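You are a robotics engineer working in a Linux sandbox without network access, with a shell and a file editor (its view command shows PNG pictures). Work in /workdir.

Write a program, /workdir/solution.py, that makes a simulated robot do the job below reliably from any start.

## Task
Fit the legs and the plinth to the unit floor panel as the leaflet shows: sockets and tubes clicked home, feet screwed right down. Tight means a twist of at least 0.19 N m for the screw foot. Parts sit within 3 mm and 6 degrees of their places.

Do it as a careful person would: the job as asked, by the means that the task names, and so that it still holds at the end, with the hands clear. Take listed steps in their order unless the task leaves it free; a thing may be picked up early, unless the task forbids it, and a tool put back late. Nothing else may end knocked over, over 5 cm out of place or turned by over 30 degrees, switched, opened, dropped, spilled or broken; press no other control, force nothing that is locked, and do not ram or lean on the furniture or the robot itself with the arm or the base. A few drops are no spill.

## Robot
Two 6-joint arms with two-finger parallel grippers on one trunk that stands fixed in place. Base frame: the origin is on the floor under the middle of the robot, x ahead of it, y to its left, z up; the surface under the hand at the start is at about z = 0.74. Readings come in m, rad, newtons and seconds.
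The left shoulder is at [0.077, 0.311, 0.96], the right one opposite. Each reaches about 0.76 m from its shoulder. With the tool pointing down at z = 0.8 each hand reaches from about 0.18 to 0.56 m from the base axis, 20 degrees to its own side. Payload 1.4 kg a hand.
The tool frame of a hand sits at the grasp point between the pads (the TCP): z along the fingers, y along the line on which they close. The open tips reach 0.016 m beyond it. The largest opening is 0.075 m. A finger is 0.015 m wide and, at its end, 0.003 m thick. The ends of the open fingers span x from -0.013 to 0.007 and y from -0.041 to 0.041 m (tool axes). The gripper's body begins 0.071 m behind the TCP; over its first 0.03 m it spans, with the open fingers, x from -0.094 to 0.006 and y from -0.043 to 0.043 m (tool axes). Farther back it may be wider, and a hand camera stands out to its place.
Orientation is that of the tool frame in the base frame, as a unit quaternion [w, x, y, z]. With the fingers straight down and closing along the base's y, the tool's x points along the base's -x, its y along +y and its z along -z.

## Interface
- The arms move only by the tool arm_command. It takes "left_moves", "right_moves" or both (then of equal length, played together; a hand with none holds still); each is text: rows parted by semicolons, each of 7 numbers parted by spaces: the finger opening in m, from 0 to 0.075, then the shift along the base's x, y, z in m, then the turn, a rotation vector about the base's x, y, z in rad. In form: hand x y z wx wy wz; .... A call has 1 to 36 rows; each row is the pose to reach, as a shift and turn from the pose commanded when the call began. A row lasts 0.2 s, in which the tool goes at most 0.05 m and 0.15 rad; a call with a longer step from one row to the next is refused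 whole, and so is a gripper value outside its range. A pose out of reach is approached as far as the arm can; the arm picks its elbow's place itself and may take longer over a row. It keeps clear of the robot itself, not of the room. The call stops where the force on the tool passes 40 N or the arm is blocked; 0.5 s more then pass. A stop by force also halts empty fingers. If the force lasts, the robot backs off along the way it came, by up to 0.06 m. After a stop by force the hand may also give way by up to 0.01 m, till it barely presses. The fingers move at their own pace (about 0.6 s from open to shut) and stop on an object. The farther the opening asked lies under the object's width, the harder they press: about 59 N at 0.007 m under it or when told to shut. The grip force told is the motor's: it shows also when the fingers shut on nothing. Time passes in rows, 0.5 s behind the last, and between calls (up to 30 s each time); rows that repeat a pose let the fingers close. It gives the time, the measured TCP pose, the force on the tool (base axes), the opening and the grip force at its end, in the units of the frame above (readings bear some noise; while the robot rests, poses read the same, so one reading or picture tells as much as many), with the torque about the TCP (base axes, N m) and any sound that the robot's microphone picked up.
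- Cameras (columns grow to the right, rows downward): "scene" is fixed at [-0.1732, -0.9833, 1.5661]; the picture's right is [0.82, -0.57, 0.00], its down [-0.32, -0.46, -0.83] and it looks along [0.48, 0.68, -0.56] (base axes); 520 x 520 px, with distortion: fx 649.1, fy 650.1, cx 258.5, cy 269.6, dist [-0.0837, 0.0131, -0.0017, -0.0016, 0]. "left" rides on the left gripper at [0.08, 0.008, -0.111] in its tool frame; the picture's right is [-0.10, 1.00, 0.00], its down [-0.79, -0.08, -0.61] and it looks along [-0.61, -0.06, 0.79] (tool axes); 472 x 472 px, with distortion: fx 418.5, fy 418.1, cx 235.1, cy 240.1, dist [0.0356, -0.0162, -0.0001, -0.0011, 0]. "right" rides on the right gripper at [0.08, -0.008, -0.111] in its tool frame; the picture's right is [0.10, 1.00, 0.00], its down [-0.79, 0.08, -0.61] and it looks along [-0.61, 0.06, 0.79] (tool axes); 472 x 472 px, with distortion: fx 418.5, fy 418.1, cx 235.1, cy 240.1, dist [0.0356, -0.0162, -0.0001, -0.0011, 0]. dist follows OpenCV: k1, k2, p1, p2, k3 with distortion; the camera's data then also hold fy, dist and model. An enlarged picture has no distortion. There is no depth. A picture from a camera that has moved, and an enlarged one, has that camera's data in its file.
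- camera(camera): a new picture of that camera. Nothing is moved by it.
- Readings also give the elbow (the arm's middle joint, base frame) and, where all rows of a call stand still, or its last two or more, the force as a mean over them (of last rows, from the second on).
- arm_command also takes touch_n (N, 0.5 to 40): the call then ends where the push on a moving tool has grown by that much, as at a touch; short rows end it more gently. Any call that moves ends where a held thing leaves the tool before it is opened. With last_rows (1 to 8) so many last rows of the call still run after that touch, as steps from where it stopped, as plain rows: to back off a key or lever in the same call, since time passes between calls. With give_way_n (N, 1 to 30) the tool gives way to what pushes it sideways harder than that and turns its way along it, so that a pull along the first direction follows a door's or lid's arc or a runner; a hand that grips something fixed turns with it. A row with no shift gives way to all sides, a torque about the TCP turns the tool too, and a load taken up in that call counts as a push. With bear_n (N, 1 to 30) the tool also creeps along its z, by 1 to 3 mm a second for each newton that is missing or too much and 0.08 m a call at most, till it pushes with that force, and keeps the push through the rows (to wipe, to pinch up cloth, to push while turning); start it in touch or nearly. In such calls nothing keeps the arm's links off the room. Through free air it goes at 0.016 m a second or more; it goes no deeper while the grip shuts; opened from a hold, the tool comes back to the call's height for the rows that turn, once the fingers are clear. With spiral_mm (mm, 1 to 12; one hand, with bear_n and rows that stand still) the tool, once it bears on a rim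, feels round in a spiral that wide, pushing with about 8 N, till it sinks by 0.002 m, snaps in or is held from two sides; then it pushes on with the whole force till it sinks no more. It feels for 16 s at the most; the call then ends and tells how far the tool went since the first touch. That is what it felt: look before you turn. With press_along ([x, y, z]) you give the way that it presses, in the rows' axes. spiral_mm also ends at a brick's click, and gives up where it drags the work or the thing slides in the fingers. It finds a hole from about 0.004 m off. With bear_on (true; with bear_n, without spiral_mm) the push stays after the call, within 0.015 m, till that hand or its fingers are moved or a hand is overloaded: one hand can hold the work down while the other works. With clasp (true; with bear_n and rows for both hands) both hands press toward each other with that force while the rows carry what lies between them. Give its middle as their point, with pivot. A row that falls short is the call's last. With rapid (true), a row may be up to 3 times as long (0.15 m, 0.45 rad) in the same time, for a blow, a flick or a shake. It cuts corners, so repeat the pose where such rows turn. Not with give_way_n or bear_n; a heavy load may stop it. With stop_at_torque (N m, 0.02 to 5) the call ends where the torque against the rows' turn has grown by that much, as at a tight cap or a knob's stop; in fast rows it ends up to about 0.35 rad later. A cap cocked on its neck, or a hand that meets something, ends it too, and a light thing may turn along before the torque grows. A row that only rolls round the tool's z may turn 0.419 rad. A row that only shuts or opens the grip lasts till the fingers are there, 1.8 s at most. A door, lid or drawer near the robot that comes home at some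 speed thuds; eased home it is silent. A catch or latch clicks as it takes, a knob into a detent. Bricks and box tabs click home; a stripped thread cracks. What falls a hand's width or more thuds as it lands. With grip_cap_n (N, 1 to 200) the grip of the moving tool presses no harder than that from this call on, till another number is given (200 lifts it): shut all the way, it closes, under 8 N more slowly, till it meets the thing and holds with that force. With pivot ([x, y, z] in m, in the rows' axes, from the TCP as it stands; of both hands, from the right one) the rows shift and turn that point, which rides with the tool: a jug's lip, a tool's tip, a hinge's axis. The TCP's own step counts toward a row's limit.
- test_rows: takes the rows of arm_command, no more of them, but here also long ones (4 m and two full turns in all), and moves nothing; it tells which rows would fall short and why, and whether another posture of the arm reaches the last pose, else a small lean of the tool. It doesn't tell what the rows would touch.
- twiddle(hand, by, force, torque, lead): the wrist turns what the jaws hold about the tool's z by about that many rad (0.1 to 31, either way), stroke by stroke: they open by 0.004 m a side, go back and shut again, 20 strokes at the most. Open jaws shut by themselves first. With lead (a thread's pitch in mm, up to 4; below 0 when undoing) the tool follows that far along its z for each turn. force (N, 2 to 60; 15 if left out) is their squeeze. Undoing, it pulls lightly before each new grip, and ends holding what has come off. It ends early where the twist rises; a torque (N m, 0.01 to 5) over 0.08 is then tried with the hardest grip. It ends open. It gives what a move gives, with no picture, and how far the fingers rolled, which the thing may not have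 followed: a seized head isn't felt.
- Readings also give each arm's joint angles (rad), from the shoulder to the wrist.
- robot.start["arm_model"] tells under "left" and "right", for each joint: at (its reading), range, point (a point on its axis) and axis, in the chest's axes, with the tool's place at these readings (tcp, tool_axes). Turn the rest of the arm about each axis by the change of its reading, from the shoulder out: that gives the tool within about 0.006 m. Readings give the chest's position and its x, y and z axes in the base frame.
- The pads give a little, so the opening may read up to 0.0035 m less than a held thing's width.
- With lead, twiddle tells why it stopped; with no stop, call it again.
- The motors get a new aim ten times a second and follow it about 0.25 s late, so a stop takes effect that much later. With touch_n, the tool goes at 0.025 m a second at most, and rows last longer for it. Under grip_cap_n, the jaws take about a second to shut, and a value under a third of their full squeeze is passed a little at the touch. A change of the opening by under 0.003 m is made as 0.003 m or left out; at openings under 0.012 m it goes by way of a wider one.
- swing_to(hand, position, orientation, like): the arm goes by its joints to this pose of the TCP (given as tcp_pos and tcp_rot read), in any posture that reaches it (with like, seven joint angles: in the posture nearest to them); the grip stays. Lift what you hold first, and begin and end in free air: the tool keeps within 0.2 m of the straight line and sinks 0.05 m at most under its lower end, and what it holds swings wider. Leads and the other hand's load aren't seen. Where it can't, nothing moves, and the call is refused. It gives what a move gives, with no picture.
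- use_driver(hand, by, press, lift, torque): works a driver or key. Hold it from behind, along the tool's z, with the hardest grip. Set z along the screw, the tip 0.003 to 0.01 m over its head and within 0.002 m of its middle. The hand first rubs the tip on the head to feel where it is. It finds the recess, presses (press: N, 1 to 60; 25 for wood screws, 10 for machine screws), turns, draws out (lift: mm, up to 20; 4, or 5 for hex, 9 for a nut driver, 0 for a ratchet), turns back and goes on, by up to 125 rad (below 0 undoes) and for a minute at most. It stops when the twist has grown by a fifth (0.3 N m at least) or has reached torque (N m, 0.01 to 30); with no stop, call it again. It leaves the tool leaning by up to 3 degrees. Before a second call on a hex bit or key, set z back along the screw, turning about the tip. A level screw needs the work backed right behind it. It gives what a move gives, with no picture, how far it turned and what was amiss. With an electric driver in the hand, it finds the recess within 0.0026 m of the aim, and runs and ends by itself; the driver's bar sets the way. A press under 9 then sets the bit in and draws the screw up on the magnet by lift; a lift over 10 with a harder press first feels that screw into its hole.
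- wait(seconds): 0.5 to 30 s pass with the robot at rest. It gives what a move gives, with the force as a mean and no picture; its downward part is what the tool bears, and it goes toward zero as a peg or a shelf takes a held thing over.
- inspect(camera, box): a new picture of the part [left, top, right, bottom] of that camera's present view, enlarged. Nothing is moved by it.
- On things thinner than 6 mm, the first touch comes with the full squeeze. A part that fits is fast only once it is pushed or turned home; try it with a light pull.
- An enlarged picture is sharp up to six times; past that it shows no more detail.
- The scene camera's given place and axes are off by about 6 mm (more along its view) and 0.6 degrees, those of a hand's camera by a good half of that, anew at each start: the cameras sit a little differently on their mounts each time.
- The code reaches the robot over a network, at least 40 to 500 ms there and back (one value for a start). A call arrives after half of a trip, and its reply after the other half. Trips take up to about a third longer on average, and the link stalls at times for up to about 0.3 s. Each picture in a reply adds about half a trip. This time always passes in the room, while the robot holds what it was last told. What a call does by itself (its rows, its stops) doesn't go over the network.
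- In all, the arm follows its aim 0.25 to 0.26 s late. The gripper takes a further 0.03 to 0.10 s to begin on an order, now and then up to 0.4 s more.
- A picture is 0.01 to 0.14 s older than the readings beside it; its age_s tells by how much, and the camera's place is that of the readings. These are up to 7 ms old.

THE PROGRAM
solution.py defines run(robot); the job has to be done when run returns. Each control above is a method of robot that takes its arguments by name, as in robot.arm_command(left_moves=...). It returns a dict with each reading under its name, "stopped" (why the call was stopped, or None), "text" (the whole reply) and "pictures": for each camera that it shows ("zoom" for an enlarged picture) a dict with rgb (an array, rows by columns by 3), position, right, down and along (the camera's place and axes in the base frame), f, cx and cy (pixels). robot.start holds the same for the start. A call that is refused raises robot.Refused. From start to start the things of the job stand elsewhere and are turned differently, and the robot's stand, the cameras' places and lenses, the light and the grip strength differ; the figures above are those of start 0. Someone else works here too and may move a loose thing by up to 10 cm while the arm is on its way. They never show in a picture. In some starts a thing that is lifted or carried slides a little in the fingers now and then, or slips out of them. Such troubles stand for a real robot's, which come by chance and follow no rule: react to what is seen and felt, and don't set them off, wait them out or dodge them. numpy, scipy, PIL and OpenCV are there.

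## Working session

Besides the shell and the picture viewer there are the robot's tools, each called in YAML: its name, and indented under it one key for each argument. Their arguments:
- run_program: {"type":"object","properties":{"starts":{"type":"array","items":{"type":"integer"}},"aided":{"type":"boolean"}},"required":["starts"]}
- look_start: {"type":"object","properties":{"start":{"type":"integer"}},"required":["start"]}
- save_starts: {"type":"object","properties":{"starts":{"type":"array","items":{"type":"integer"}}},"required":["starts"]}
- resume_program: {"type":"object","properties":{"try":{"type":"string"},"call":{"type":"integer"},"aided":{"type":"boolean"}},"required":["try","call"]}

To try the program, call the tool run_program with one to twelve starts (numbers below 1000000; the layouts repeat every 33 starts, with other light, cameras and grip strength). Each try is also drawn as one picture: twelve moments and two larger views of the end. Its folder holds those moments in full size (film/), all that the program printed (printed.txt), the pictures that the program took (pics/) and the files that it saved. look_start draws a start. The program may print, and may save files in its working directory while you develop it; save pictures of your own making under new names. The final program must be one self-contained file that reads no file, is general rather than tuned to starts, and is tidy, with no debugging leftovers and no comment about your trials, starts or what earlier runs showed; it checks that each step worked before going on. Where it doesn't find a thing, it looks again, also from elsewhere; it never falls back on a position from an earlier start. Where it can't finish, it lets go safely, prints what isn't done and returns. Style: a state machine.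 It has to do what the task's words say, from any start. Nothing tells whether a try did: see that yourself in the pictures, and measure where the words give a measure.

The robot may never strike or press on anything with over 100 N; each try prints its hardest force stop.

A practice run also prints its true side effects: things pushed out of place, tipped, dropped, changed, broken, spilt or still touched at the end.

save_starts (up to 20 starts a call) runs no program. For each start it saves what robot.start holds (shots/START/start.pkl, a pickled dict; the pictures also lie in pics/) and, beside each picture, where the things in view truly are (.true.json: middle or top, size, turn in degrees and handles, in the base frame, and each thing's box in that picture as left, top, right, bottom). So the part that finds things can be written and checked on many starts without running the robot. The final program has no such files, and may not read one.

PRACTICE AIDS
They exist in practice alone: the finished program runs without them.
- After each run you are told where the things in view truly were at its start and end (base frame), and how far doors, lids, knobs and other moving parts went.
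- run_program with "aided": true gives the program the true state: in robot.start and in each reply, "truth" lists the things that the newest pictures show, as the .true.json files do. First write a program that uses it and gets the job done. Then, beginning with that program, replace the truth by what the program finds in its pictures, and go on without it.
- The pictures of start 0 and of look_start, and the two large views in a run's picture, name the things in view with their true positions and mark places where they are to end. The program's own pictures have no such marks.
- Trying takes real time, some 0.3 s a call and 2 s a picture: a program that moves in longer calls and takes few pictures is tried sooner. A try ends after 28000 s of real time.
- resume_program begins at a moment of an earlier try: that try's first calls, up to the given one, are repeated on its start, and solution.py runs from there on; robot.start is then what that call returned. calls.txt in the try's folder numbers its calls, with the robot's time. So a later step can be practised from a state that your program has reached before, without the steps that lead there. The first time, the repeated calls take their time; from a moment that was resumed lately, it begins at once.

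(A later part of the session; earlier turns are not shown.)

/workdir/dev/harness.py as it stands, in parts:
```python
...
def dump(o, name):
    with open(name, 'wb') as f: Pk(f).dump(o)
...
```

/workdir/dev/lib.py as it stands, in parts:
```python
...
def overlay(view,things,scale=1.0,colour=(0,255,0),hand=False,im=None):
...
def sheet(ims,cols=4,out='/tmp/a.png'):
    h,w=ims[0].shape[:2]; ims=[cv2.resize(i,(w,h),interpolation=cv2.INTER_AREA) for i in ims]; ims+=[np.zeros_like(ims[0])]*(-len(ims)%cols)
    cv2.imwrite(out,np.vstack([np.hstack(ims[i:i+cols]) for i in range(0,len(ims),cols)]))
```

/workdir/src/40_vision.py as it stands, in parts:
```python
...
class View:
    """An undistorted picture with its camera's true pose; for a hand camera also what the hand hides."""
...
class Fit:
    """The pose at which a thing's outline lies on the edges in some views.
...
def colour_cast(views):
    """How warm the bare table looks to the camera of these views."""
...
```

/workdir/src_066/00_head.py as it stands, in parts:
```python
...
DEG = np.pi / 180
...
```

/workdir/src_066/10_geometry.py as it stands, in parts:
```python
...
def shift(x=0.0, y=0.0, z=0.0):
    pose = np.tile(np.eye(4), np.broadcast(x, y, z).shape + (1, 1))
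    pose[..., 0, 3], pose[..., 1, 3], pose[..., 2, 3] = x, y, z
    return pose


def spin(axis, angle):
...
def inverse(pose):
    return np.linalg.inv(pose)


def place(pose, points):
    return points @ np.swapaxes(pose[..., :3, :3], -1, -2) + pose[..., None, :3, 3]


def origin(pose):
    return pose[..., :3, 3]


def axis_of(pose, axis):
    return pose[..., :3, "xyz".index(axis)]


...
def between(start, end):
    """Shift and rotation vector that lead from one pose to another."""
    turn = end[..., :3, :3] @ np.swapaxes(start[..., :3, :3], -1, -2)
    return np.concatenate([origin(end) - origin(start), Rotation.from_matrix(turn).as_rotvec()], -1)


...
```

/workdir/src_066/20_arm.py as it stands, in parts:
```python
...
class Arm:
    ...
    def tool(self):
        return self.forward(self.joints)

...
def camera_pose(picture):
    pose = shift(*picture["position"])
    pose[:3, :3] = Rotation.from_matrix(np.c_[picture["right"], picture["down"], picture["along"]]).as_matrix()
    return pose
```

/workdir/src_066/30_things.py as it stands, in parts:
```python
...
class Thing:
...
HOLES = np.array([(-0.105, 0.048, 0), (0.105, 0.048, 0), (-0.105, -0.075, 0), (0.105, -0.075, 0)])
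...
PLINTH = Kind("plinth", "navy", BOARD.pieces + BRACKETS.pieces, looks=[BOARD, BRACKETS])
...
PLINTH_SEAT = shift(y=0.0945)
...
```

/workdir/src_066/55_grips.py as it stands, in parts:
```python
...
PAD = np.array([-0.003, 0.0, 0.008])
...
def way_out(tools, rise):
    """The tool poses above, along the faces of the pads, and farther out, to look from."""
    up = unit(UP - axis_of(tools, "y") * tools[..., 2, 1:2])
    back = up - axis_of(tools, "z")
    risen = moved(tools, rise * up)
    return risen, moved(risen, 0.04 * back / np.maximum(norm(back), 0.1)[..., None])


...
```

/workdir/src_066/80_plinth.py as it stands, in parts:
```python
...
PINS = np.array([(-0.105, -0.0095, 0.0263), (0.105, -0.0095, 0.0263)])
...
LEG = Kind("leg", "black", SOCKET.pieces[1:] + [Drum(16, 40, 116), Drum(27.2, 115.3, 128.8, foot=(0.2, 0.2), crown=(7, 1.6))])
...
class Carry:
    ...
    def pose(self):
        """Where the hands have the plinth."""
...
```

View /tmp/b.png

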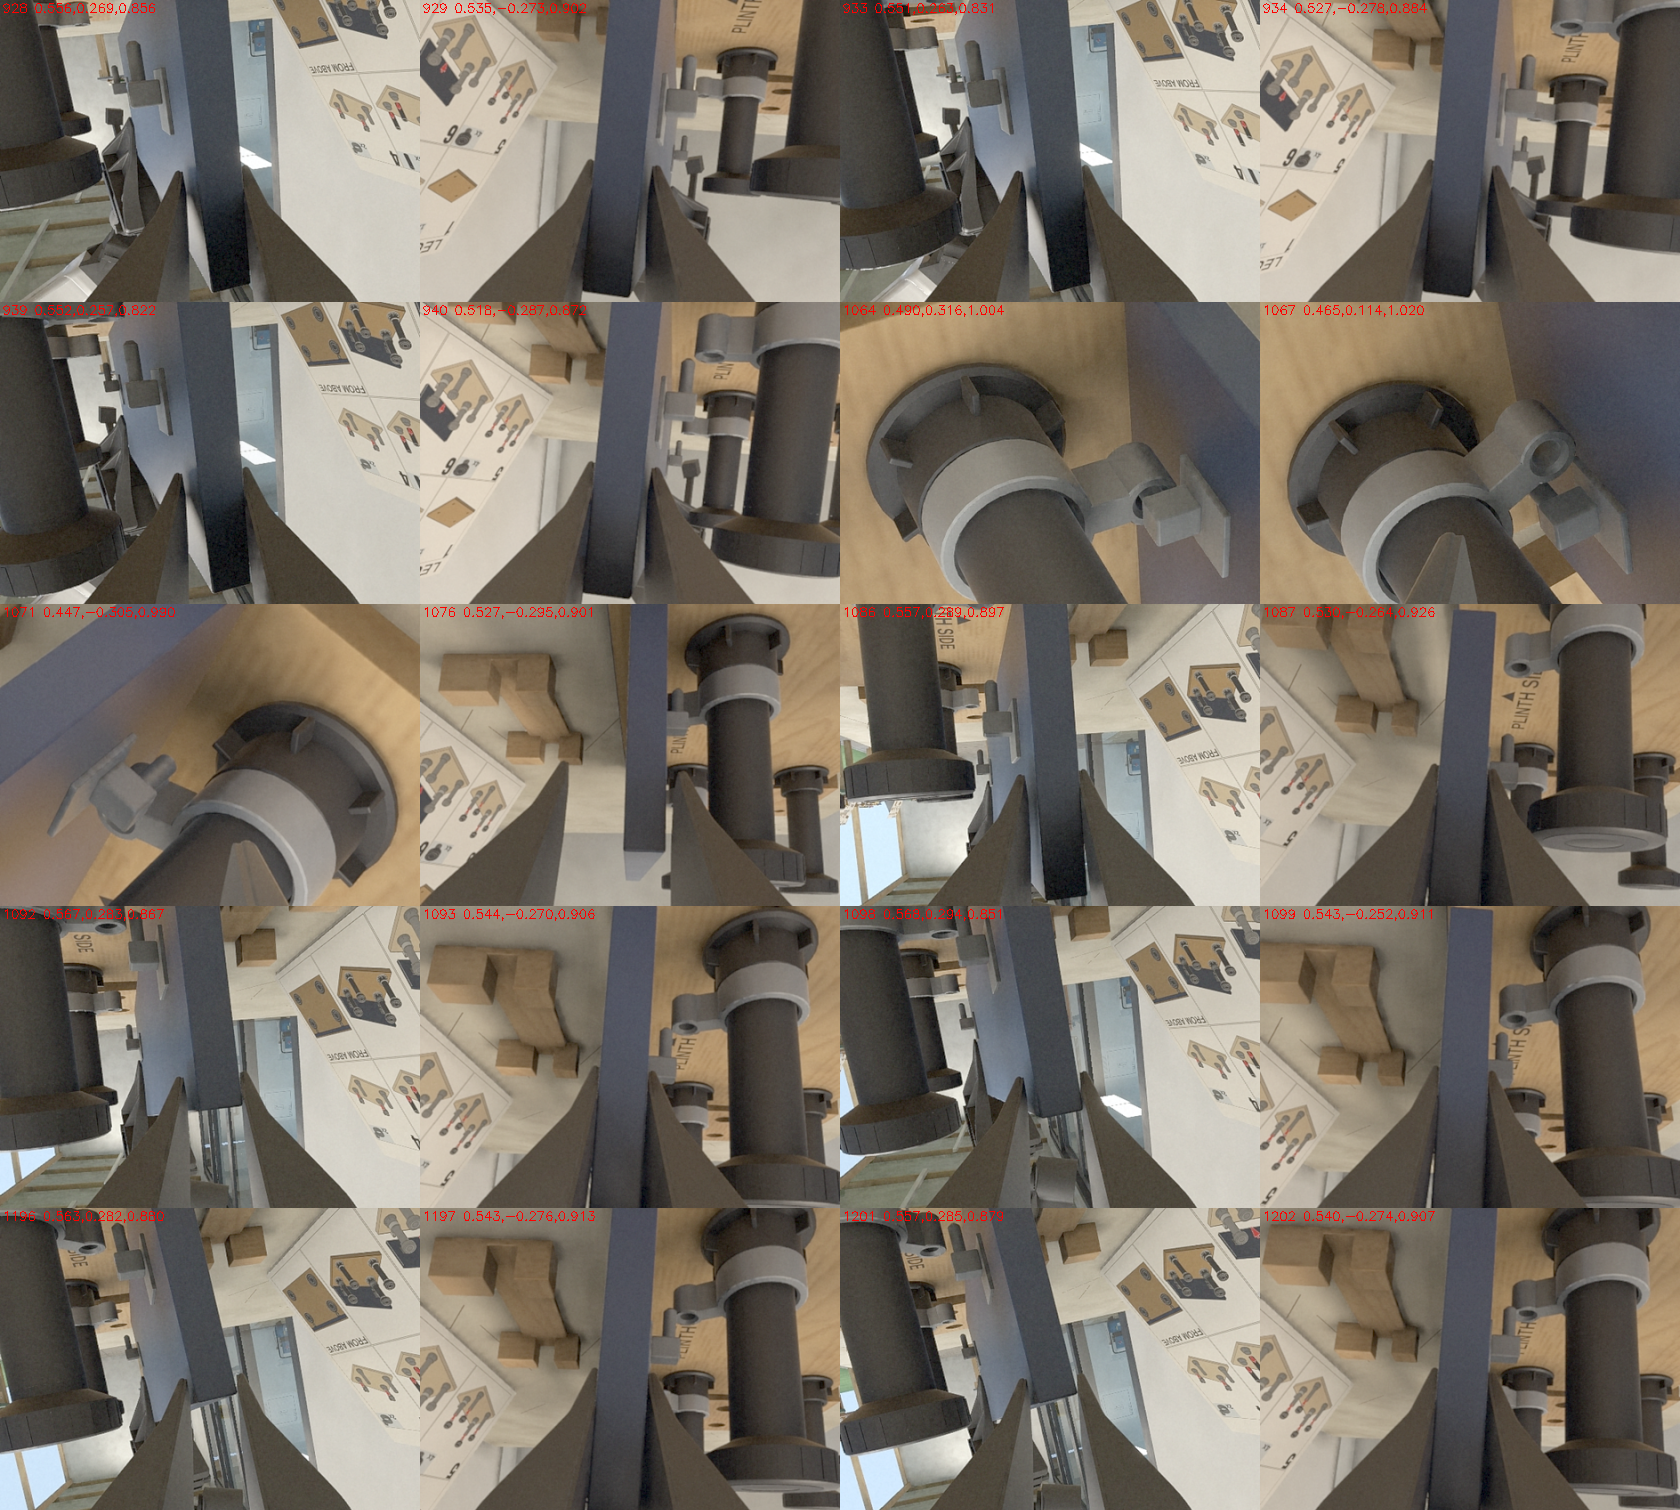

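```bash
cd /workdir && export OMP_NUM_THREADS=1 && grep -n "PAD =\|^HOVER\|HOVER =\|HOVER," src/5*.py src/7*.py | head -4; sed -n '/^def best_fit/,/^class/p' src/40_vision.py; sed -n '/^def blend/,/^$/p;/^def between/,/^$/p;/^def twisted/,/^$/p' src/10_geometry.py; grep -h "slid?" runs/06[0-5]*/trace.txt | cut -c1-120 | awk '{ if ($(NF-3)>0.55) print }' | head -30
cat > /tmp/h1.py <<'P'
import sys,json,pickle,time
exec(open('/workdir/dev/lib.py').read())
say=lambda *a:None; keep=lambda *a:None
np.set_printoptions(precision=1,suppress=True,linewidth=200)
def mount(side):
    s=1 if side=='left' else -1
    return camera_pose(dict(position=[0.08,0.008*s,-0.111],right=[-0.1*s,1,0],down=[-0.79,-0.08*s,-0.61],along=[-0.61,-0.06*s,0.79]))
class A: pass
def pics(d):
    fs=sorted(glob.glob(f'/workdir/runs/{d}/pics/*_zoom.png'),key=lambda f:int(f.split('/')[-1].split('_')[0]))
    return dict(zip([int(l.split()[0]) for l in open(f'/workdir/runs/{d}/calls.txt') if 'inspect' in l],fs))
def load(f,side,cast=0.3,width=0.018):
    j=json.load(open(f[:-3]+'json')); j['rgb']=cv2.imread(f)[...,::-1]
    v=View(j,None,cast); v.arm=A(); v.arm.name=side; v.arm.span=width; v.tool=v.pose@inverse(mount(side)); v.width=width
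    return v
def casts(d):
    fs=list(pics(d).values())
    return {s:colour_cast([load(f,s,0.3,0.012) for f in ff]) for s,ff in (('right',fs[:5]),('left',fs[7:11]))}
def wide(views):
    pads=[origin(v.tool@shift(*PAD)) for v in views]; al=pads[1]-pads[0]; out=[]
    for hole,v in enumerate(views):
        base=shift(*pads[hole])@spin('z',np.arctan2(al[1],al[0]))
        fits=[Fit([v],PLINTH,base@spin('z',t)@shift(-(2*hole-1)*x,-0.008,-h),[0.006]*3+[0.06]*3,(20,12,8,5,3,2),(),pads[hole]) for h in np.arange(0.065,0.13,0.01) for x in (0.132,0.144) for t in (-0.05,0.05)]
        f=max(fits,key=lambda f:f.matched)
        f=max([Fit([v],PLINTH,f.pose@shift(x,0,z),[0.006]*3+[0.06]*3,(8,5,3,2),(),pads[hole]) for x in (-0.006,0,0.006) for z in (-0.004,0,0.004)],key=lambda f:f.matched)
        out.append((f,place(inverse(f.pose),pads[hole][None])[0]))
    return out
if __name__=='__main__':
  for d in sys.argv[1:]:
    P=pics(d); C=casts(d); res={}
    for n in P:
        if n+1 in P and n>600:
            ja,jb=[json.load(open(P[k][:-3]+'json')) for k in (n,n+1)]
            if 0.48<ja['position'][1]-jb['position'][1]<0.6 and ja['position'][0]>0.4 and jb['position'][0]>0.4:
                views=[load(P[n],'left',C['left']),load(P[n+1],'right',C['right'])]
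                r=wide(views); res[n]=[f.pose for f,_ in r]
                for hole,(f,p) in enumerate(r):
                    land=[Fit([views[hole]],PLINTH,f.pose@shift(z=z),[0.004]*3+[0.015]*3,(8,5,3,2),(),place(f.pose,PINS)[hole]) for z in (-0.03,-0.02,-0.012,0.012,0.02,0.03,0.04)]
                    print(d[-3:],n+hole,p*1e3,f.matched,round(f.share,2),' '.join(f"{between(f.pose,g.pose)[2]*1e3:.0f}:{g.matched-f.matched}/{g.share:.2f}" for g in land),flush=True)
    pickle.dump(res,open(f'/tmp/wide_{d}.pkl','wb'))
P
(python3 /tmp/h1.py 066_start403 066_start400 > /tmp/o1 &  python3 /tmp/h1.py 066_start405 066_start406 066_start409 > /tmp/o2; wait); cat /tmp/o1 /tmp/o2
```

```text
src/55_grips.py:3:PAD = np.array([-0.003, 0.0, 0.008])
src/55_grips.py:6:HOVER = 0.008
src/55_grips.py:96:        rise, fussy = (SEATS[part.kind][1] + HOVER, FUSSY) if self.final else (LIFT, 1.0)
src/72_fitting.py:135:            rig.slide(arm, self.tool_at(HOVER, aim), step=0.006)
def best_fit(views, kind, start, spread, others=(), pivot=None):
    """A Fit from close by, unless one from farther off explains clearly more of the pictures."""
    near = Fit(views, kind, start, spread, (8, 4, 2, 2), others, pivot)
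    far = [Fit(views, kind, start, 2.5 * np.array(spread), reaches + (16, 10, 6, 3, 2), others, pivot)
           for reaches in ((24,), (48, 36, 24))]
    return max([near] + far, key=lambda fit: fit.matched + 10 * (fit is near))


class Map:
def twisted(pose, twist, pivot):
    """The pose turned about the pivot by twist[3:] and shifted by twist[:3]."""
    turn = Rotation.from_rotvec(twist[3:]).as_matrix()
    change = shift(*(pivot + twist[:3] - turn @ pivot))
    change[:3, :3] = turn
    return change @ pose

def between(start, end):
    """Shift and rotation vector that lead from one pose to another."""
    turn = end[..., :3, :3] @ np.swapaxes(start[..., :3, :3], -1, -2)
    return np.concatenate([origin(end) - origin(start), Rotation.from_matrix(turn).as_rotvec()], -1)

def blend(start, end, shares):
    """Poses at these shares of the straight way from start to end."""
    twist = between(start, end)
    return np.array([twisted(start, twist * share, origin(start)) for share in shares])

[1151 2320s]   slid? [ -3.   6.  -4.  31. -15.  39.] 149 0.6000 near 112 0.4600
[133 303s]   slid? [-4.  2. -6. 36. 21. 15.] 169 0.6700 near 135 0.5500
[134 303s]   slid? [ 0.  3. -8. 24. 36. 31.] 105 0.7000 near 74 0.4700
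[138 287s]   slid? [-2.  4. -5. 44.  8. 23.] 164 0.6600 near 131 0.5300
[133 242s]   slid? [ -4.  -8. -11. -78.  14.  12.] 172 0.7200 near 119 0.4800
[134 242s]   slid? [ -3.  -4. -11. -72.  19.   5.] 125 0.6600 near 78 0.4100
[135 288s]   slid? [-1.  9.  0.  3. 39. 33.] 134 0.6200 near 118 0.5400
[134 273s]   slid? [  2.  -0.  -0.   2. -15.  50.] 140 0.5600 near 98 0.3800
[137 278s]   slid? [  0.  -2.  -1. -41. -42.  39.] 154 0.6200 near 118 0.4700
[132 272s]   slid? [ 3.  1. -4. 22. 42.  7.] 91 0.6800 near 80 0.5500
[173 358s]   slid? [  1.   3. -10.  65.  15.  -9.] 177 0.8000 near 105 0.4400
[131 269s]   slid? [-2.  1. -5. 41. 61. 18.] 96 0.7400 near 67 0.5300
[134 275s]   slid? [ -5.  -7.  -9.  50.  16. -25.] 111 0.7400 near 89 0.5500
[135 275s]   slid? [ -2.  -1.  -7.  44.  13. -23.] 114 0.7800 near 83 0.5400
[133 250s]   slid? [ -6.  -6.  -9. -69.  26.  -1.] 170 0.7000 near 129 0.5300
[134 250s]   slid? [ -5.  -2. -10. -64.  31.  -5.] 180 0.7300 near 109 0.4300
[136 280s]   slid? [  6.   7.  -9.  84. -58.  61.] 185 0.7700 near 86 0.3600
[138 279s]   slid? [  14.    7.  -25.  -50. -118.  -54.] 98 0.8300 near 17 0.0800
[130 306s]   slid? [ -4. -13.  -6. -46.  71. -79.] 120 0.7100 near 44 0.2500
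[131 306s]   slid? [  6. -13.  -7. -59.  78. -71.] 143 0.6800 near 70 0.3400
[131 292s]   slid? [ -0.  -6. -35. -75.  30. -19.] 22 0.6100 near 8 0.0600
[132 292s]   slid? [ -1.   0. -32. -84.  68.  -2.] 75 0.8200 near 46 0.2500
[131 274s]   slid? [-11. -18. -18.   3. -19. 139.] 48 0.6200 near 65 0.5300
[134 279s]   slid? [ -6.   7.   2.  17. -31.  98.] 99 0.7800 near 58 0.3800
[160 368s]   slid? [-2.  5. -1. -2. 51. 83.] 142 0.5900 near 90 0.3700
[132 284s]   slid? [ -4.   4.  -5.  35.  49. -19.] 131 0.5700 near 110 0.4900
[168 355s]   slid? [-2.  8. -6. 60. 15. 23.] 145 0.6800 near 96 0.4300
[130 300s]   slid? [ 2. -2. -5. 26.  3. 33.] 141 0.5600 near 129 0.5100
[131 300s]   slid? [ 4.  1. -2. 45. 34. 53.] 75 0.6300 near 33 0.2500
[131 265s]   slid? [-2. -1. -7. 60. 49.  0.] 94 0.7200 near 65 0.5100
403 928 [-136.9    6.7   85.9] 174 0.81 -29:-101/0.41 -19:-90/0.40 -11:-70/0.48 9:-60/0.50 21:-90/0.39 28:-96/0.38 42:-106/0.42
403 929 [126.4   8.4  87.3] 110 0.5 -26:-55/0.29 -21:-57/0.27 -12:-49/0.32 15:-17/0.47 18:-27/0.46 31:-63/0.42 41:-51/0.48
403 933 [-136.7    6.7   85.9] 178 0.83 -28:-111/0.38 -20:-89/0.42 -10:-62/0.53 11:-72/0.46 19:-89/0.41 30:-111/0.33 39:-127/0.30
403 934 [124.9   7.3  86. ] 97 0.52 -31:-53/0.25 -22:-46/0.26 -13:-27/0.37 11:-26/0.45 20:-52/0.36 29:-55/0.39 40:-57/0.49
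403 939 [-137.2    6.6   86.1] 182 0.77 -29:-110/0.40 -19:-100/0.39 -10:-72/0.48 9:-58/0.53 18:-87/0.42 28:-113/0.32 39:-118/0.35
403 940 [125.4   8.8  88.3] 102 0.47 -27:-46/0.30 -22:-43/0.30 -10:-42/0.31 14:-21/0.40 18:-23/0.44 29:-60/0.33 40:-75/0.29
403 1086 [-143.5    5.8   82.5] 164 0.75 -26:-88/0.34 -19:-82/0.37 -10:-61/0.47 9:-48/0.55 20:-86/0.43 32:-92/0.51 39:-106/0.50
403 1087 [126.2   6.3  66.1] 117 0.75 -33:-41/0.41 -21:-35/0.45 -14:-29/0.51 9:-47/0.55 20:-65/0.57 28:-71/0.52 39:-82/0.40
403 1092 [-138.5    6.6  117. ] 166 0.74 -29:-105/0.39 -22:-95/0.42 -13:-74/0.49 11:-54/0.50 23:-74/0.41 27:-68/0.44 41:-80/0.41
403 1093 [128.6   5.9  68. ] 101 0.64 -30:-16/0.46 -22:-19/0.46 -13:-23/0.46 11:-39/0.46 20:-52/0.45 30:-63/0.42 39:-72/0.36
403 1098 [-140.3    6.4  104.4] 138 0.61 -29:-50/0.51 -22:-39/0.54 -12:4/0.66 12:-54/0.38 18:-55/0.37 31:-65/0.36 42:-69/0.38
403 1099 [127.    5.5  69.3] 103 0.56 -31:-31/0.37 -20:-27/0.39 -13:-19/0.44 12:-36/0.42 20:-50/0.42 30:-59/0.40 40:-74/0.33
403 1196 [-146.1    5.1  121.7] 158 0.72 -30:-98/0.37 -18:-80/0.44 -13:-63/0.48 10:-46/0.50 23:-56/0.46 31:-59/0.45 39:-73/0.39
403 1197 [129.9   6.1  76.6] 127 0.8 -33:-30/0.53 -21:-30/0.58 -13:-23/0.62 10:-44/0.62 21:-77/0.46 30:-88/0.51 40:-101/0.36
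403 1201 [-145.8    5.1  121.2] 156 0.71 -30:-102/0.33 -19:-81/0.42 -13:-61/0.48 9:-38/0.53 19:-59/0.43 31:-65/0.41 39:-68/0.40
403 1202 [130.7   6.   76.9] 126 0.79 -33:-36/0.47 -21:-34/0.53 -12:-23/0.61 11:-44/0.60 23:-74/0.49 30:-86/0.50 40:-100/0.36
400 815 [-130.1   11.2   88.9] 177 0.75 -28:-115/0.30 -19:-108/0.31 -11:-75/0.44 12:-81/0.40 22:-103/0.34 29:-114/0.31 42:-119/0.34
400 816 [138.6   8.1  85.9] 158 0.73 -29:-104/0.28 -20:-82/0.35 -10:-62/0.43 10:-73/0.39 18:-84/0.35 29:-93/0.33 41:-102/0.34
400 821 [-130.2   11.1   89.7] 183 0.78 -31:-119/0.34 -17:-93/0.41 -11:-73/0.48 12:-80/0.44 23:-95/0.41 28:-105/0.37 39:-121/0.35
400 822 [138.6   8.2  86.5] 155 0.69 -28:-90/0.32 -20:-71/0.38 -10:-59/0.42 9:-57/0.44 19:-80/0.35 29:-95/0.31 39:-102/0.31
400 825 [-130.1   11.1   90. ] 172 0.73 -29:-112/0.31 -20:-98/0.34 -11:-77/0.41 11:-78/0.39 20:-94/0.36 30:-101/0.34 40:-109/0.36
400 826 [138.1   8.3  86.8] 137 0.61 -29:-78/0.30 -20:-64/0.33 -11:-46/0.40 12:-49/0.40 18:-56/0.39 30:-69/0.35 40:-77/0.36
405 932 [-140.8   11.1   86.6] 151 0.67 -26:-89/0.34 -22:-93/0.29 -11:-72/0.36 13:-72/0.34 19:-76/0.33 26:-94/0.26 40:-101/0.26
405 933 [129.2   6.1 107.2] 102 0.61 -29:-59/0.24 -19:-49/0.30 -9:-40/0.37 9:-25/0.48 25:-47/0.37 28:-54/0.35 41:-63/0.28
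405 935 [-140.9   11.1   86.6] 151 0.66 -26:-96/0.30 -18:-83/0.33 -11:-72/0.36 12:-71/0.35 21:-95/0.25 30:-106/0.22 40:-109/0.22
405 936 [135.4   5.6 106.3] 100 0.65 -32:-58/0.24 -21:-48/0.31 -15:-37/0.38 9:-31/0.46 20:-48/0.39 27:-47/0.42 43:-55/0.51
405 941 [-141.5   10.9   86.6] 144 0.64 -27:-79/0.35 -23:-81/0.31 -10:-58/0.39 12:-58/0.38 22:-75/0.31 31:-92/0.26 40:-91/0.30
405 942 [135.9   5.6 108.3] 102 0.65 -31:-59/0.25 -20:-49/0.33 -15:-43/0.36 10:-42/0.40 21:-50/0.37 29:-55/0.37 40:-65/0.35
405 1037 [-140.8   11.6   93.4] 130 0.65 -29:-77/0.31 -20:-83/0.27 -9:-56/0.37 10:-67/0.32 20:-51/0.35 31:-59/0.32 40:-79/0.29
405 1038 [140.2   4.9 110.1] 146 0.68 -29:-80/0.32 -24:-74/0.34 -12:-58/0.41 9:-48/0.47 22:-62/0.43 29:-65/0.43 39:-82/0.38
405 1043 [-143.2   10.7   93.1] 140 0.7 -31:-74/0.51 -20:-57/0.52 -13:-42/0.55 11:-5/0.69 20:-13/0.61 31:-20/0.59 40:-46/0.51
405 1044 [141.3   4.5 110.2] 155 0.69 -31:-93/0.31 -20:-88/0.31 -12:-72/0.38 9:-51/0.46 22:-82/0.32 27:-80/0.35 39:-92/0.33
405 1049 [-139.9   11.3   95.9] 132 0.71 -29:-50/0.59 -17:-45/0.56 -13:-29/0.61 13:-18/0.63 21:-5/0.68 31:-16/0.63 37:-27/0.58
405 1050 [140.9   4.8 110.9] 147 0.67 -29:-91/0.27 -21:-75/0.34 -10:-55/0.43 8:-39/0.47 21:-74/0.33 27:-79/0.33 40:-92/0.31
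406 949 [-138.4    8.7  109.5] 129 0.7 -30:-88/0.58 -22:-77/0.53 -12:-55/0.54 12:-56/0.33 18:-60/0.29 30:-64/0.27 41:-62/0.26
406 950 [143.1   5.5  71.8] 147 0.79 -30:-60/0.43 -22:-47/0.49 -14:-29/0.57 11:-46/0.65 22:-64/0.63 29:-72/0.61 39:-90/0.54
406 952 [-139.     8.5  109.5] 139 0.75 -27:-90/0.62 -22:-83/0.58 -12:-66/0.55 14:-66/0.31 17:-67/0.30 26:-70/0.29 40:-66/0.29
406 953 [143.3   5.6  72.6] 152 0.78 -29:-64/0.44 -21:-48/0.51 -14:-35/0.56 12:-57/0.61 20:-79/0.57 29:-83/0.57 38:-91/0.58
406 956 [-138.8    8.7  109.9] 131 0.7 -27:-82/0.58 -21:-70/0.58 -12:-47/0.60 14:-51/0.34 21:-62/0.29 29:-55/0.32 40:-63/0.27
406 957 [143.3   5.6  73.8] 156 0.79 -29:-54/0.51 -20:-45/0.55 -13:-40/0.56 14:-64/0.59 18:-72/0.60 30:-80/0.62 41:-94/0.57
409 895 [-140.7    8.2   94.6] 124 0.66 -29:-24/0.54 -22:-16/0.56 -12:0/0.63 10:-12/0.65 21:-16/0.70 26:-29/0.68 41:-67/0.59
409 896 [134.4   5.7  88.4] 172 0.72 -26:-111/0.33 -21:-110/0.31 -11:-96/0.33 14:-95/0.31 22:-112/0.25 26:-108/0.27 41:-123/0.25
409 900 [-136.8    8.6  113.2] 125 0.63 -30:-39/0.60 -21:-25/0.61 -12:-9/0.62 12:2/0.65 21:-2/0.65 31:-5/0.69 42:-32/0.76
409 901 [135.1   5.4  88.5] 176 0.72 -26:-114/0.34 -22:-105/0.35 -11:-92/0.36 11:-87/0.36 20:-111/0.27 26:-108/0.29 40:-124/0.26
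409 903 [-135.4    8.6   96.2] 133 0.69 -33:-28/0.59 -22:-14/0.60 -14:-10/0.62 14:-11/0.73 20:-38/0.66 30:-51/0.70 40:-73/0.62
409 904 [135.4   5.2  88.3] 176 0.72 -31:-117/0.34 -22:-105/0.35 -10:-71/0.44 11:-94/0.34 19:-105/0.29 26:-98/0.33 38:-121/0.27
```

```bash
cd /workdir && export OMP_NUM_THREADS=1 && sed -n '/^def way_out/,/^$/p' src/55_grips.py; cat > /tmp/h2.py <<'P'
__name__='x'
exec(open('/tmp/h1.py').read())
d='066_start405'; P=pics(d); C=casts(d); W=pickle.load(open(f'/tmp/wide_{d}.pkl','rb')); ims=[]
for n,side in ((916,'right'),(918,'left')):
    v=load(P[n],side,C[side],0.045); s=1 if side=='right' else -1
    base=shift(0.635,-0.132,0.745)@spin('z',-99*DEG)
    piv=place(base,np.array([(s*0.15,0,0.08)]))[0]
    fits=[Fit([v],PLINTH,base@shift(x,y,z),[0.008]*3+[0.06]*3,(30,20,12,8,5,3,2),(),piv) for x in (-0.015,0.015) for y in np.arange(-0.03,0.031,0.012) for z in np.arange(-0.01,0.051,0.015)]
    f=max(fits,key=lambda f:f.matched); t=inverse(f.pose)@v.tool
    print(n,f.matched,f.share,'pad',origin(t@shift(*PAD))*1e3,'z axis',axis_of(t,'z')*100,'moved in',origin(t@shift(*PAD))*1e3+(origin(t)-origin(way_out(t,0)[1]))*1e3)
    ims.append(overlay(v,[Thing(PLINTH,f.pose)]))
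for n in (935,941,1037):
  for hole,side in enumerate(('left','right')):
    v=load(P[n+hole],side,C[side]); pl=W[n][hole]
    base=pl@inverse(PLINTH_SEAT)@shift(*HOLES[hole])
    fits=[Fit([v],LEG,base@shift(x,y,z),[0.008]*3+[0.04,0.04,0],(30,20,12,8,5,3,2),(),place(pl,PINS)[hole]) for x in (-0.015,0,0.015) for y in (-0.02,-0.01,0,0.01) for z in np.arange(-0.06,0.001,0.012)]
    f=max(fits,key=lambda f:f.matched)
    eye=origin(f.pose@shift(z=0.04))+0.037*axis_of(pl,'y')
    print(n+hole,f.matched,round(f.share,2),'pin-eye',(place(pl,PINS)[hole]-eye)@pl[:3,:3]*1e3,'tilt',(inverse(pl)@f.pose)[:2,2]/DEG)
    ims.append(overlay(v,[Thing(PLINTH,pl),Thing(LEG,f.pose)]))
sheet([cv2.resize(i,(360,360)) for i in ims])
P
python3 /tmp/h2.py
```

```text
def way_out(tools, rise):
    """The tool poses above, along the faces of the pads, and farther out, to look from."""
    up = unit(UP - axis_of(tools, "y") * tools[..., 2, 1:2])
    back = up - axis_of(tools, "z")
    risen = moved(tools, rise * up)
    return risen, moved(risen, 0.04 * back / np.maximum(norm(back), 0.1)[..., None])

916 161 0.6313725490196078 pad [161.1  -3.1  83.4] z axis [-71.5   2.4 -69.9] moved in [145.6  -2.6  46.5]
918 114 0.5846153846153846 pad [-157.    -1.5  124.5] z axis [ 83.2  41.6 -36.8] moved in [-137.3    9.5   91.4]
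935 78 0.85 pin-eye [ 4.1  6.2 26. ] tilt [-3.   1.5]
936 106 0.6 pin-eye [ 0.4 11.   8.3] tilt [-1.2  1.8]
941 106 0.8 pin-eye [-0.4 -1.7 15.8] tilt [1.6 2. ]
942 110 0.64 pin-eye [-3.1  8.2  5.5] tilt [0.  2.5]
1037 71 0.64 pin-eye [-8.5  2.5 27.2] tilt [-1.5  2.1]
1038 95 0.74 pin-eye [12.3 16.7 22.7] tilt [-0.1  1.2]
```

View /tmp/a.png

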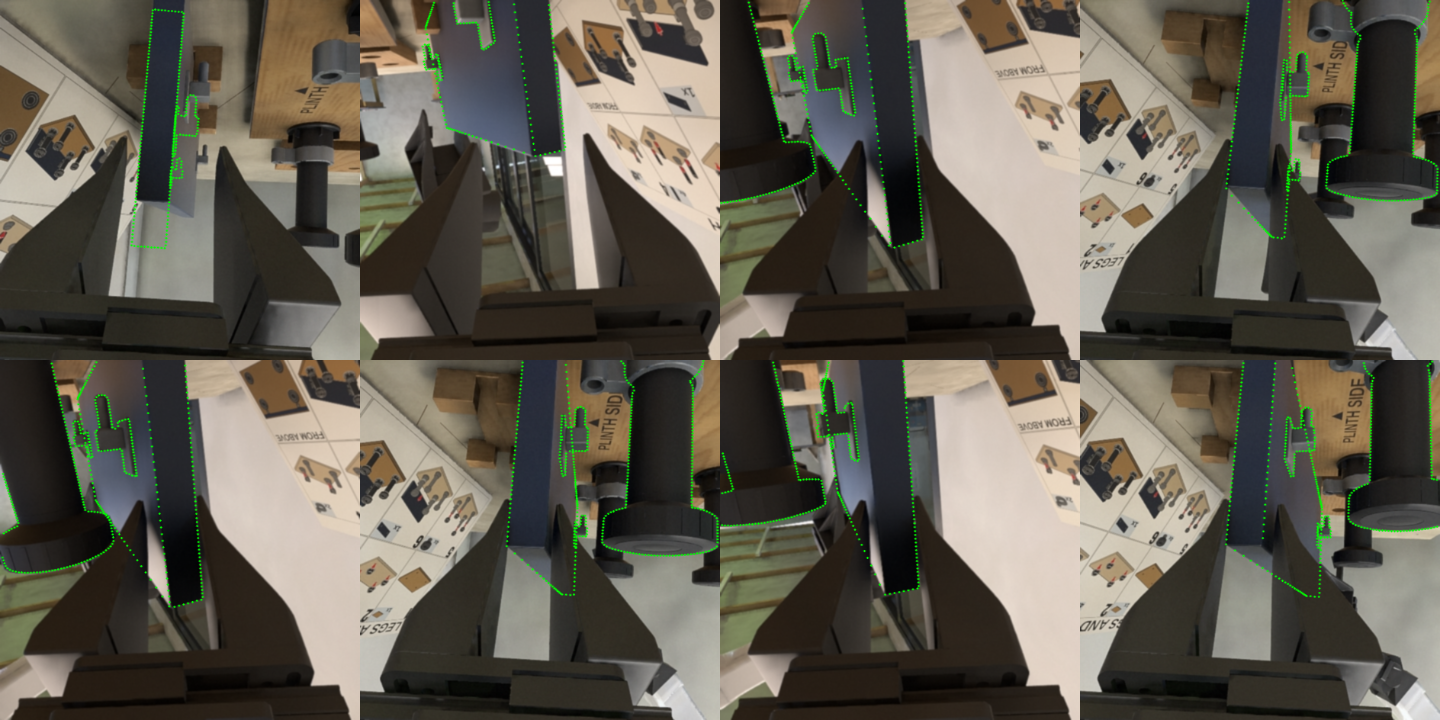

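```bash
cd /workdir && for f in runs/06[0-5]*/trace.txt runs/05[3-9]*/trace.txt; do grep -cE "peck [01] " $f; done | sort -n | uniq -c | tr '\n' ';'; echo; cat dev/ed.py; sed -n 1,150p src/55_grips.py
```

```text
     99 0;     15 1;      6 2;      1 3;      1 5;
def sub(f,a,b):
    f='/workdir/src/'+f if '/' not in f else f
    s=open(f).read(); assert s.count(a)==1,(f,s.count(a),a); open(f,'w').write(s.replace(a,b))
def cut(f,a,b,new):
    f='/workdir/src/'+f if '/' not in f else f
    s=open(f).read(); i=s.index(a); j=s.index(b,i) if b else len(s); open(f,'w').write(s[:i]+new+s[j:])
# ---------------------------------------------------------------- grips, and the moves that bring a part to its seat

PAD = np.array([-0.003, 0.0, 0.008])
YAWS = spin("z", np.arange(0, 360, 10) * DEG)
LIFT = 0.02
HOVER = 0.008
FUSSY = 5.0
DRAG_OPENING = 0.056
GENTLE, FIRM = 6, 200
# The tilts at which a part may be left for a new grip. A foot that leans only a little rights itself.
LEANING_RESTS = {SOCKET: (30, 109), TUBE: (90,), CLIP: (), FOOT: (12, 59, 90)}


def across(heights, tilts, width):
    """Grips that close across a thing's axis at these heights: tool poses, the thing's widths, and the squeezes."""
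    heights, tilts = np.broadcast_arrays(heights, tilts)
    return shift(z=heights) @ pointing(0, tilts * DEG) @ shift(*-PAD), np.full(len(tilts), width), np.full(len(tilts), FIRM)


def by_the_rim():
    """The same for grips on both faces of a foot's plate. They reach far, as the hand can lie low on its side.

    The plate is a wedge, so the fingers go in up to the neck and squeeze gently.
    """
    tilts, rolls = grid((88, 80, 72, 66), (-90, 90))
    poses = shift(-0.011, 0, 0.0332) @ pointing(0, tilts * DEG) @ spin("z", rolls * DEG) @ shift(0.003, 0, -0.016)
    return poses, np.full(len(tilts), 0.02), np.full(len(tilts), GENTLE)


def grips_on(kind):
    """The grips on a kind of part, in its frame; the poses are laid out as turns about its axis by styles."""
    slight, steep, under = np.arange(-40, 61, 5), np.arange(70, 121, 10), np.arange(130, 231, 10)
    raised = 0.003 * np.minimum(np.abs(slight) / 25, 1)
    if kind is SOCKET:
        families = [across(0.0225 + raised, slight, 0.042), across(0.016, np.r_[steep, -steep, -50, -60], 0.042),
                    across(0.004, under, 0.056)]
    elif kind is TUBE:
        families = [across(*grid([0.025, 0.05, 0.075], np.arange(0, 360, 10)), 0.032)]
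    elif kind is CLIP:
        families = [across(0.0115 + raised, slight, 0.042)]
    else:
        families = [across(0.032, np.r_[slight, steep, -steep, -50, -60], 0.055), across(0.028, under, 0.055), by_the_rim()]
    poses, widths, squeezes = (np.concatenate(column) for column in zip(*families))
    return YAWS[:, None] @ poses, widths, squeezes


GRIPS = {kind: grips_on(kind) for kind in SEATS}


def opening_for(width):
    return np.minimum(width + np.minimum(0.022, 0.78 * width), OPEN)


def sighted(things):
    """The things whose places come from pictures, without the zones that are kept free to be safe."""
    return [thing for thing in things if thing.kind.tone]


def way_out(tools, rise):
    """The tool poses above, along the faces of the pads, and farther out, to look from."""
    up = unit(UP - axis_of(tools, "y") * tools[..., 2, 1:2])
    back = up - axis_of(tools, "z")
    risen = moved(tools, rise * up)
    return risen, moved(risen, 0.04 * back / np.maximum(norm(back), 0.1)[..., None])


def effort(arm, tools, rise, things, openings, fussy=1.0, spare=1.0):
    """How awkward it is to work at the tool poses and to come and go; infinite where there is too little to spare."""
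    costs = np.full(tools.shape[:-2], np.inf)
    able = (arm.solve(tools)[1] > 0.03 * spare) & (tools[..., 2, 2] < 0)
    tools, openings = tools[able], np.broadcast_to(openings, able.shape)[able]
    joints, room = arm.solve(np.array([tools, *way_out(tools, rise)]))
    room, balls = room.min(0), balls_of(arm, joints, openings)
    below = room_around(*balls, [thing for thing in things if thing.kind.tone == "wood"]).min(0)
    beside = np.minimum(room_around(*balls, [thing for thing in things if thing.kind.tone != "wood"], 0),
                        body_room(arm, joints, openings)).min(0)
    stretch = np.maximum(-0.72 - joints[0, :, 2], 0)
    cost = (fussy * (lean_of(tools @ spin("x", np.pi)) ** 2 + 3 * tools[:, 2, 1] ** 2) + 5 * (fussy - 1) * stretch ** 2
            + 0.1 * norm(joints[0, :, 4:]) ** 2 + 0.03 / np.maximum(room, 0.01)
            + 2 * np.maximum(1 - below / 0.008, 0) ** 2 + 2 * np.maximum(1 - beside / 0.011, 0) ** 2)
    for failed in arm.failures:
        cost += 3 * np.exp(-(norm(origin(tools - failed)) / 0.04) ** 2 - 2 * np.sum((tools - failed)[:, :3, :3] ** 2, (1, 2)))
    costs[able] = np.where((room > 0.03 * spare) & (np.minimum(below, beside) > 0.004 * spare - 0.003), cost, np.inf)
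    return costs


class Station:
    """A pose at which a part is taken or left, with the effort of each grip (arms by turns by styles).

    role: "seat", "rest", "source", or "cramped source", where the fingers open only a little wider than the part and
    may brush its neighbours and the leaflet. Gentle grips are a last resort, and do not serve at a seat.
    """

    def __init__(self, arms, part, things, role):
        self.pose, self.final, cramped = part.pose, role == "seat", role == "cramped source"
        rise, fussy = (SEATS[part.kind][1] + HOVER, FUSSY) if self.final else (LIFT, 1.0)
        grips, widths, squeezes = GRIPS[part.kind]
        self.openings = widths + 0.011 if cramped else opening_for(widths)
        things = sighted(things) if cramped else things
        self.taking = np.where(squeezes == FIRM, 0, np.inf if self.final else 1.5) + [
            effort(arm, part.pose @ grips, rise, things + [part], self.openings - 0.003 * cramped, fussy, 1 - 0.7 * cramped)
            for arm in arms]
        self.leaving = self.taking if part.kind is CLIP else self.taking.min(1, keepdims=True) + lean_of(part.pose)


class Move:
    """The easiest way to bring a part from one station to another in one grip."""

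    def __init__(self, arms, part, start, end):
        costs = start.taking + end.leaving
        hand, turn, style = np.unravel_index(np.argmin(costs), costs.shape)
        grips, widths, squeezes = GRIPS[part.kind]
        self.grip, self.width, self.squeeze, self.opening = grips[turn, style], widths[style], squeezes[style], start.openings[style]
        self.cost, self.arm, self.part, self.goal, self.final = costs.min(), arms[hand], part, end.pose, end.final


def free_spots(arms, panel, things):
    """A few places on the panel and on the table where there is room to leave a part, best away from the front edge."""
    x, y = grid(np.arange(-0.14, 0.2, 0.02), np.arange(-0.6, 0.61, 0.02))
    spots = np.c_[x + panel[0, 3], y + panel[1, 3], np.full(len(x), TABLE)]
    inward = np.min(PANEL.pieces[0].half[:2] - np.abs(place(inverse(panel), spots)[:, :2]), 1)
    spots[inward > 0.055, 2] = panel[2, 3]
    room = np.full(len(spots), 0.09)
    for thing in things:
        heights = (0.005, 0.03) if thing.kind is not PANEL else (0.012,)
        gaps = np.min([piece.distance(place(inverse(thing.pose), spots + height * UP))
                       for piece in thing.kind.pieces for height in heights], 0)
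        room = np.minimum(room, np.where((thing.kind is PANEL) & (inward > 0.055), 1, gaps))
    room[norm(spots[:, None] - place(panel, HOLES)).min(1) < 0.045] = 0
    wishes = [(0.4, 0.0)] + [arm.base[:2] + (out, 0) for arm in arms for out in (0.3, 0.48)]
    merit = np.where(room > 0.04, 4 * room + 2 * np.minimum(x + 0.04, 0), -9)
    best = {int(np.argmax(merit - norm(spots[:, :2] - wish))) for wish in wishes}
    return [spots[k] for k in sorted(best) if room[k] > 0.04]


def rests_at(kind, spots, tilts):
    """Poses in which a part may be left at the spots."""
    return [kind.resting(*spot, turn * DEG, tilt * DEG) for spot in spots for tilt in tilts
            for turn in (range(0, 360, 60) if kind is CLIP or tilt % 180 else [0])]


def plan_move(arms, parts, seat, panel, things, role):
    """The first move of the easiest way to bring one of the parts to the seat, by way of rests where need be; or None."""
    kind = parts[0].kind
    goal = Station(arms, Thing(kind, seat), things, "seat")
    starts = [Station(arms, part, [thing for thing in things if thing is not part], role) for part in parts]
    stations, onward, ways = [goal], [0.0], []
    spots = free_spots(arms, panel, things)
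    for tilts, enough in (((), 0.0), ((0,), 1.8), (LEANING_RESTS[kind], 4.0)):
        if ways and ways[0][0] < goal.leaving.min() + enough:
```

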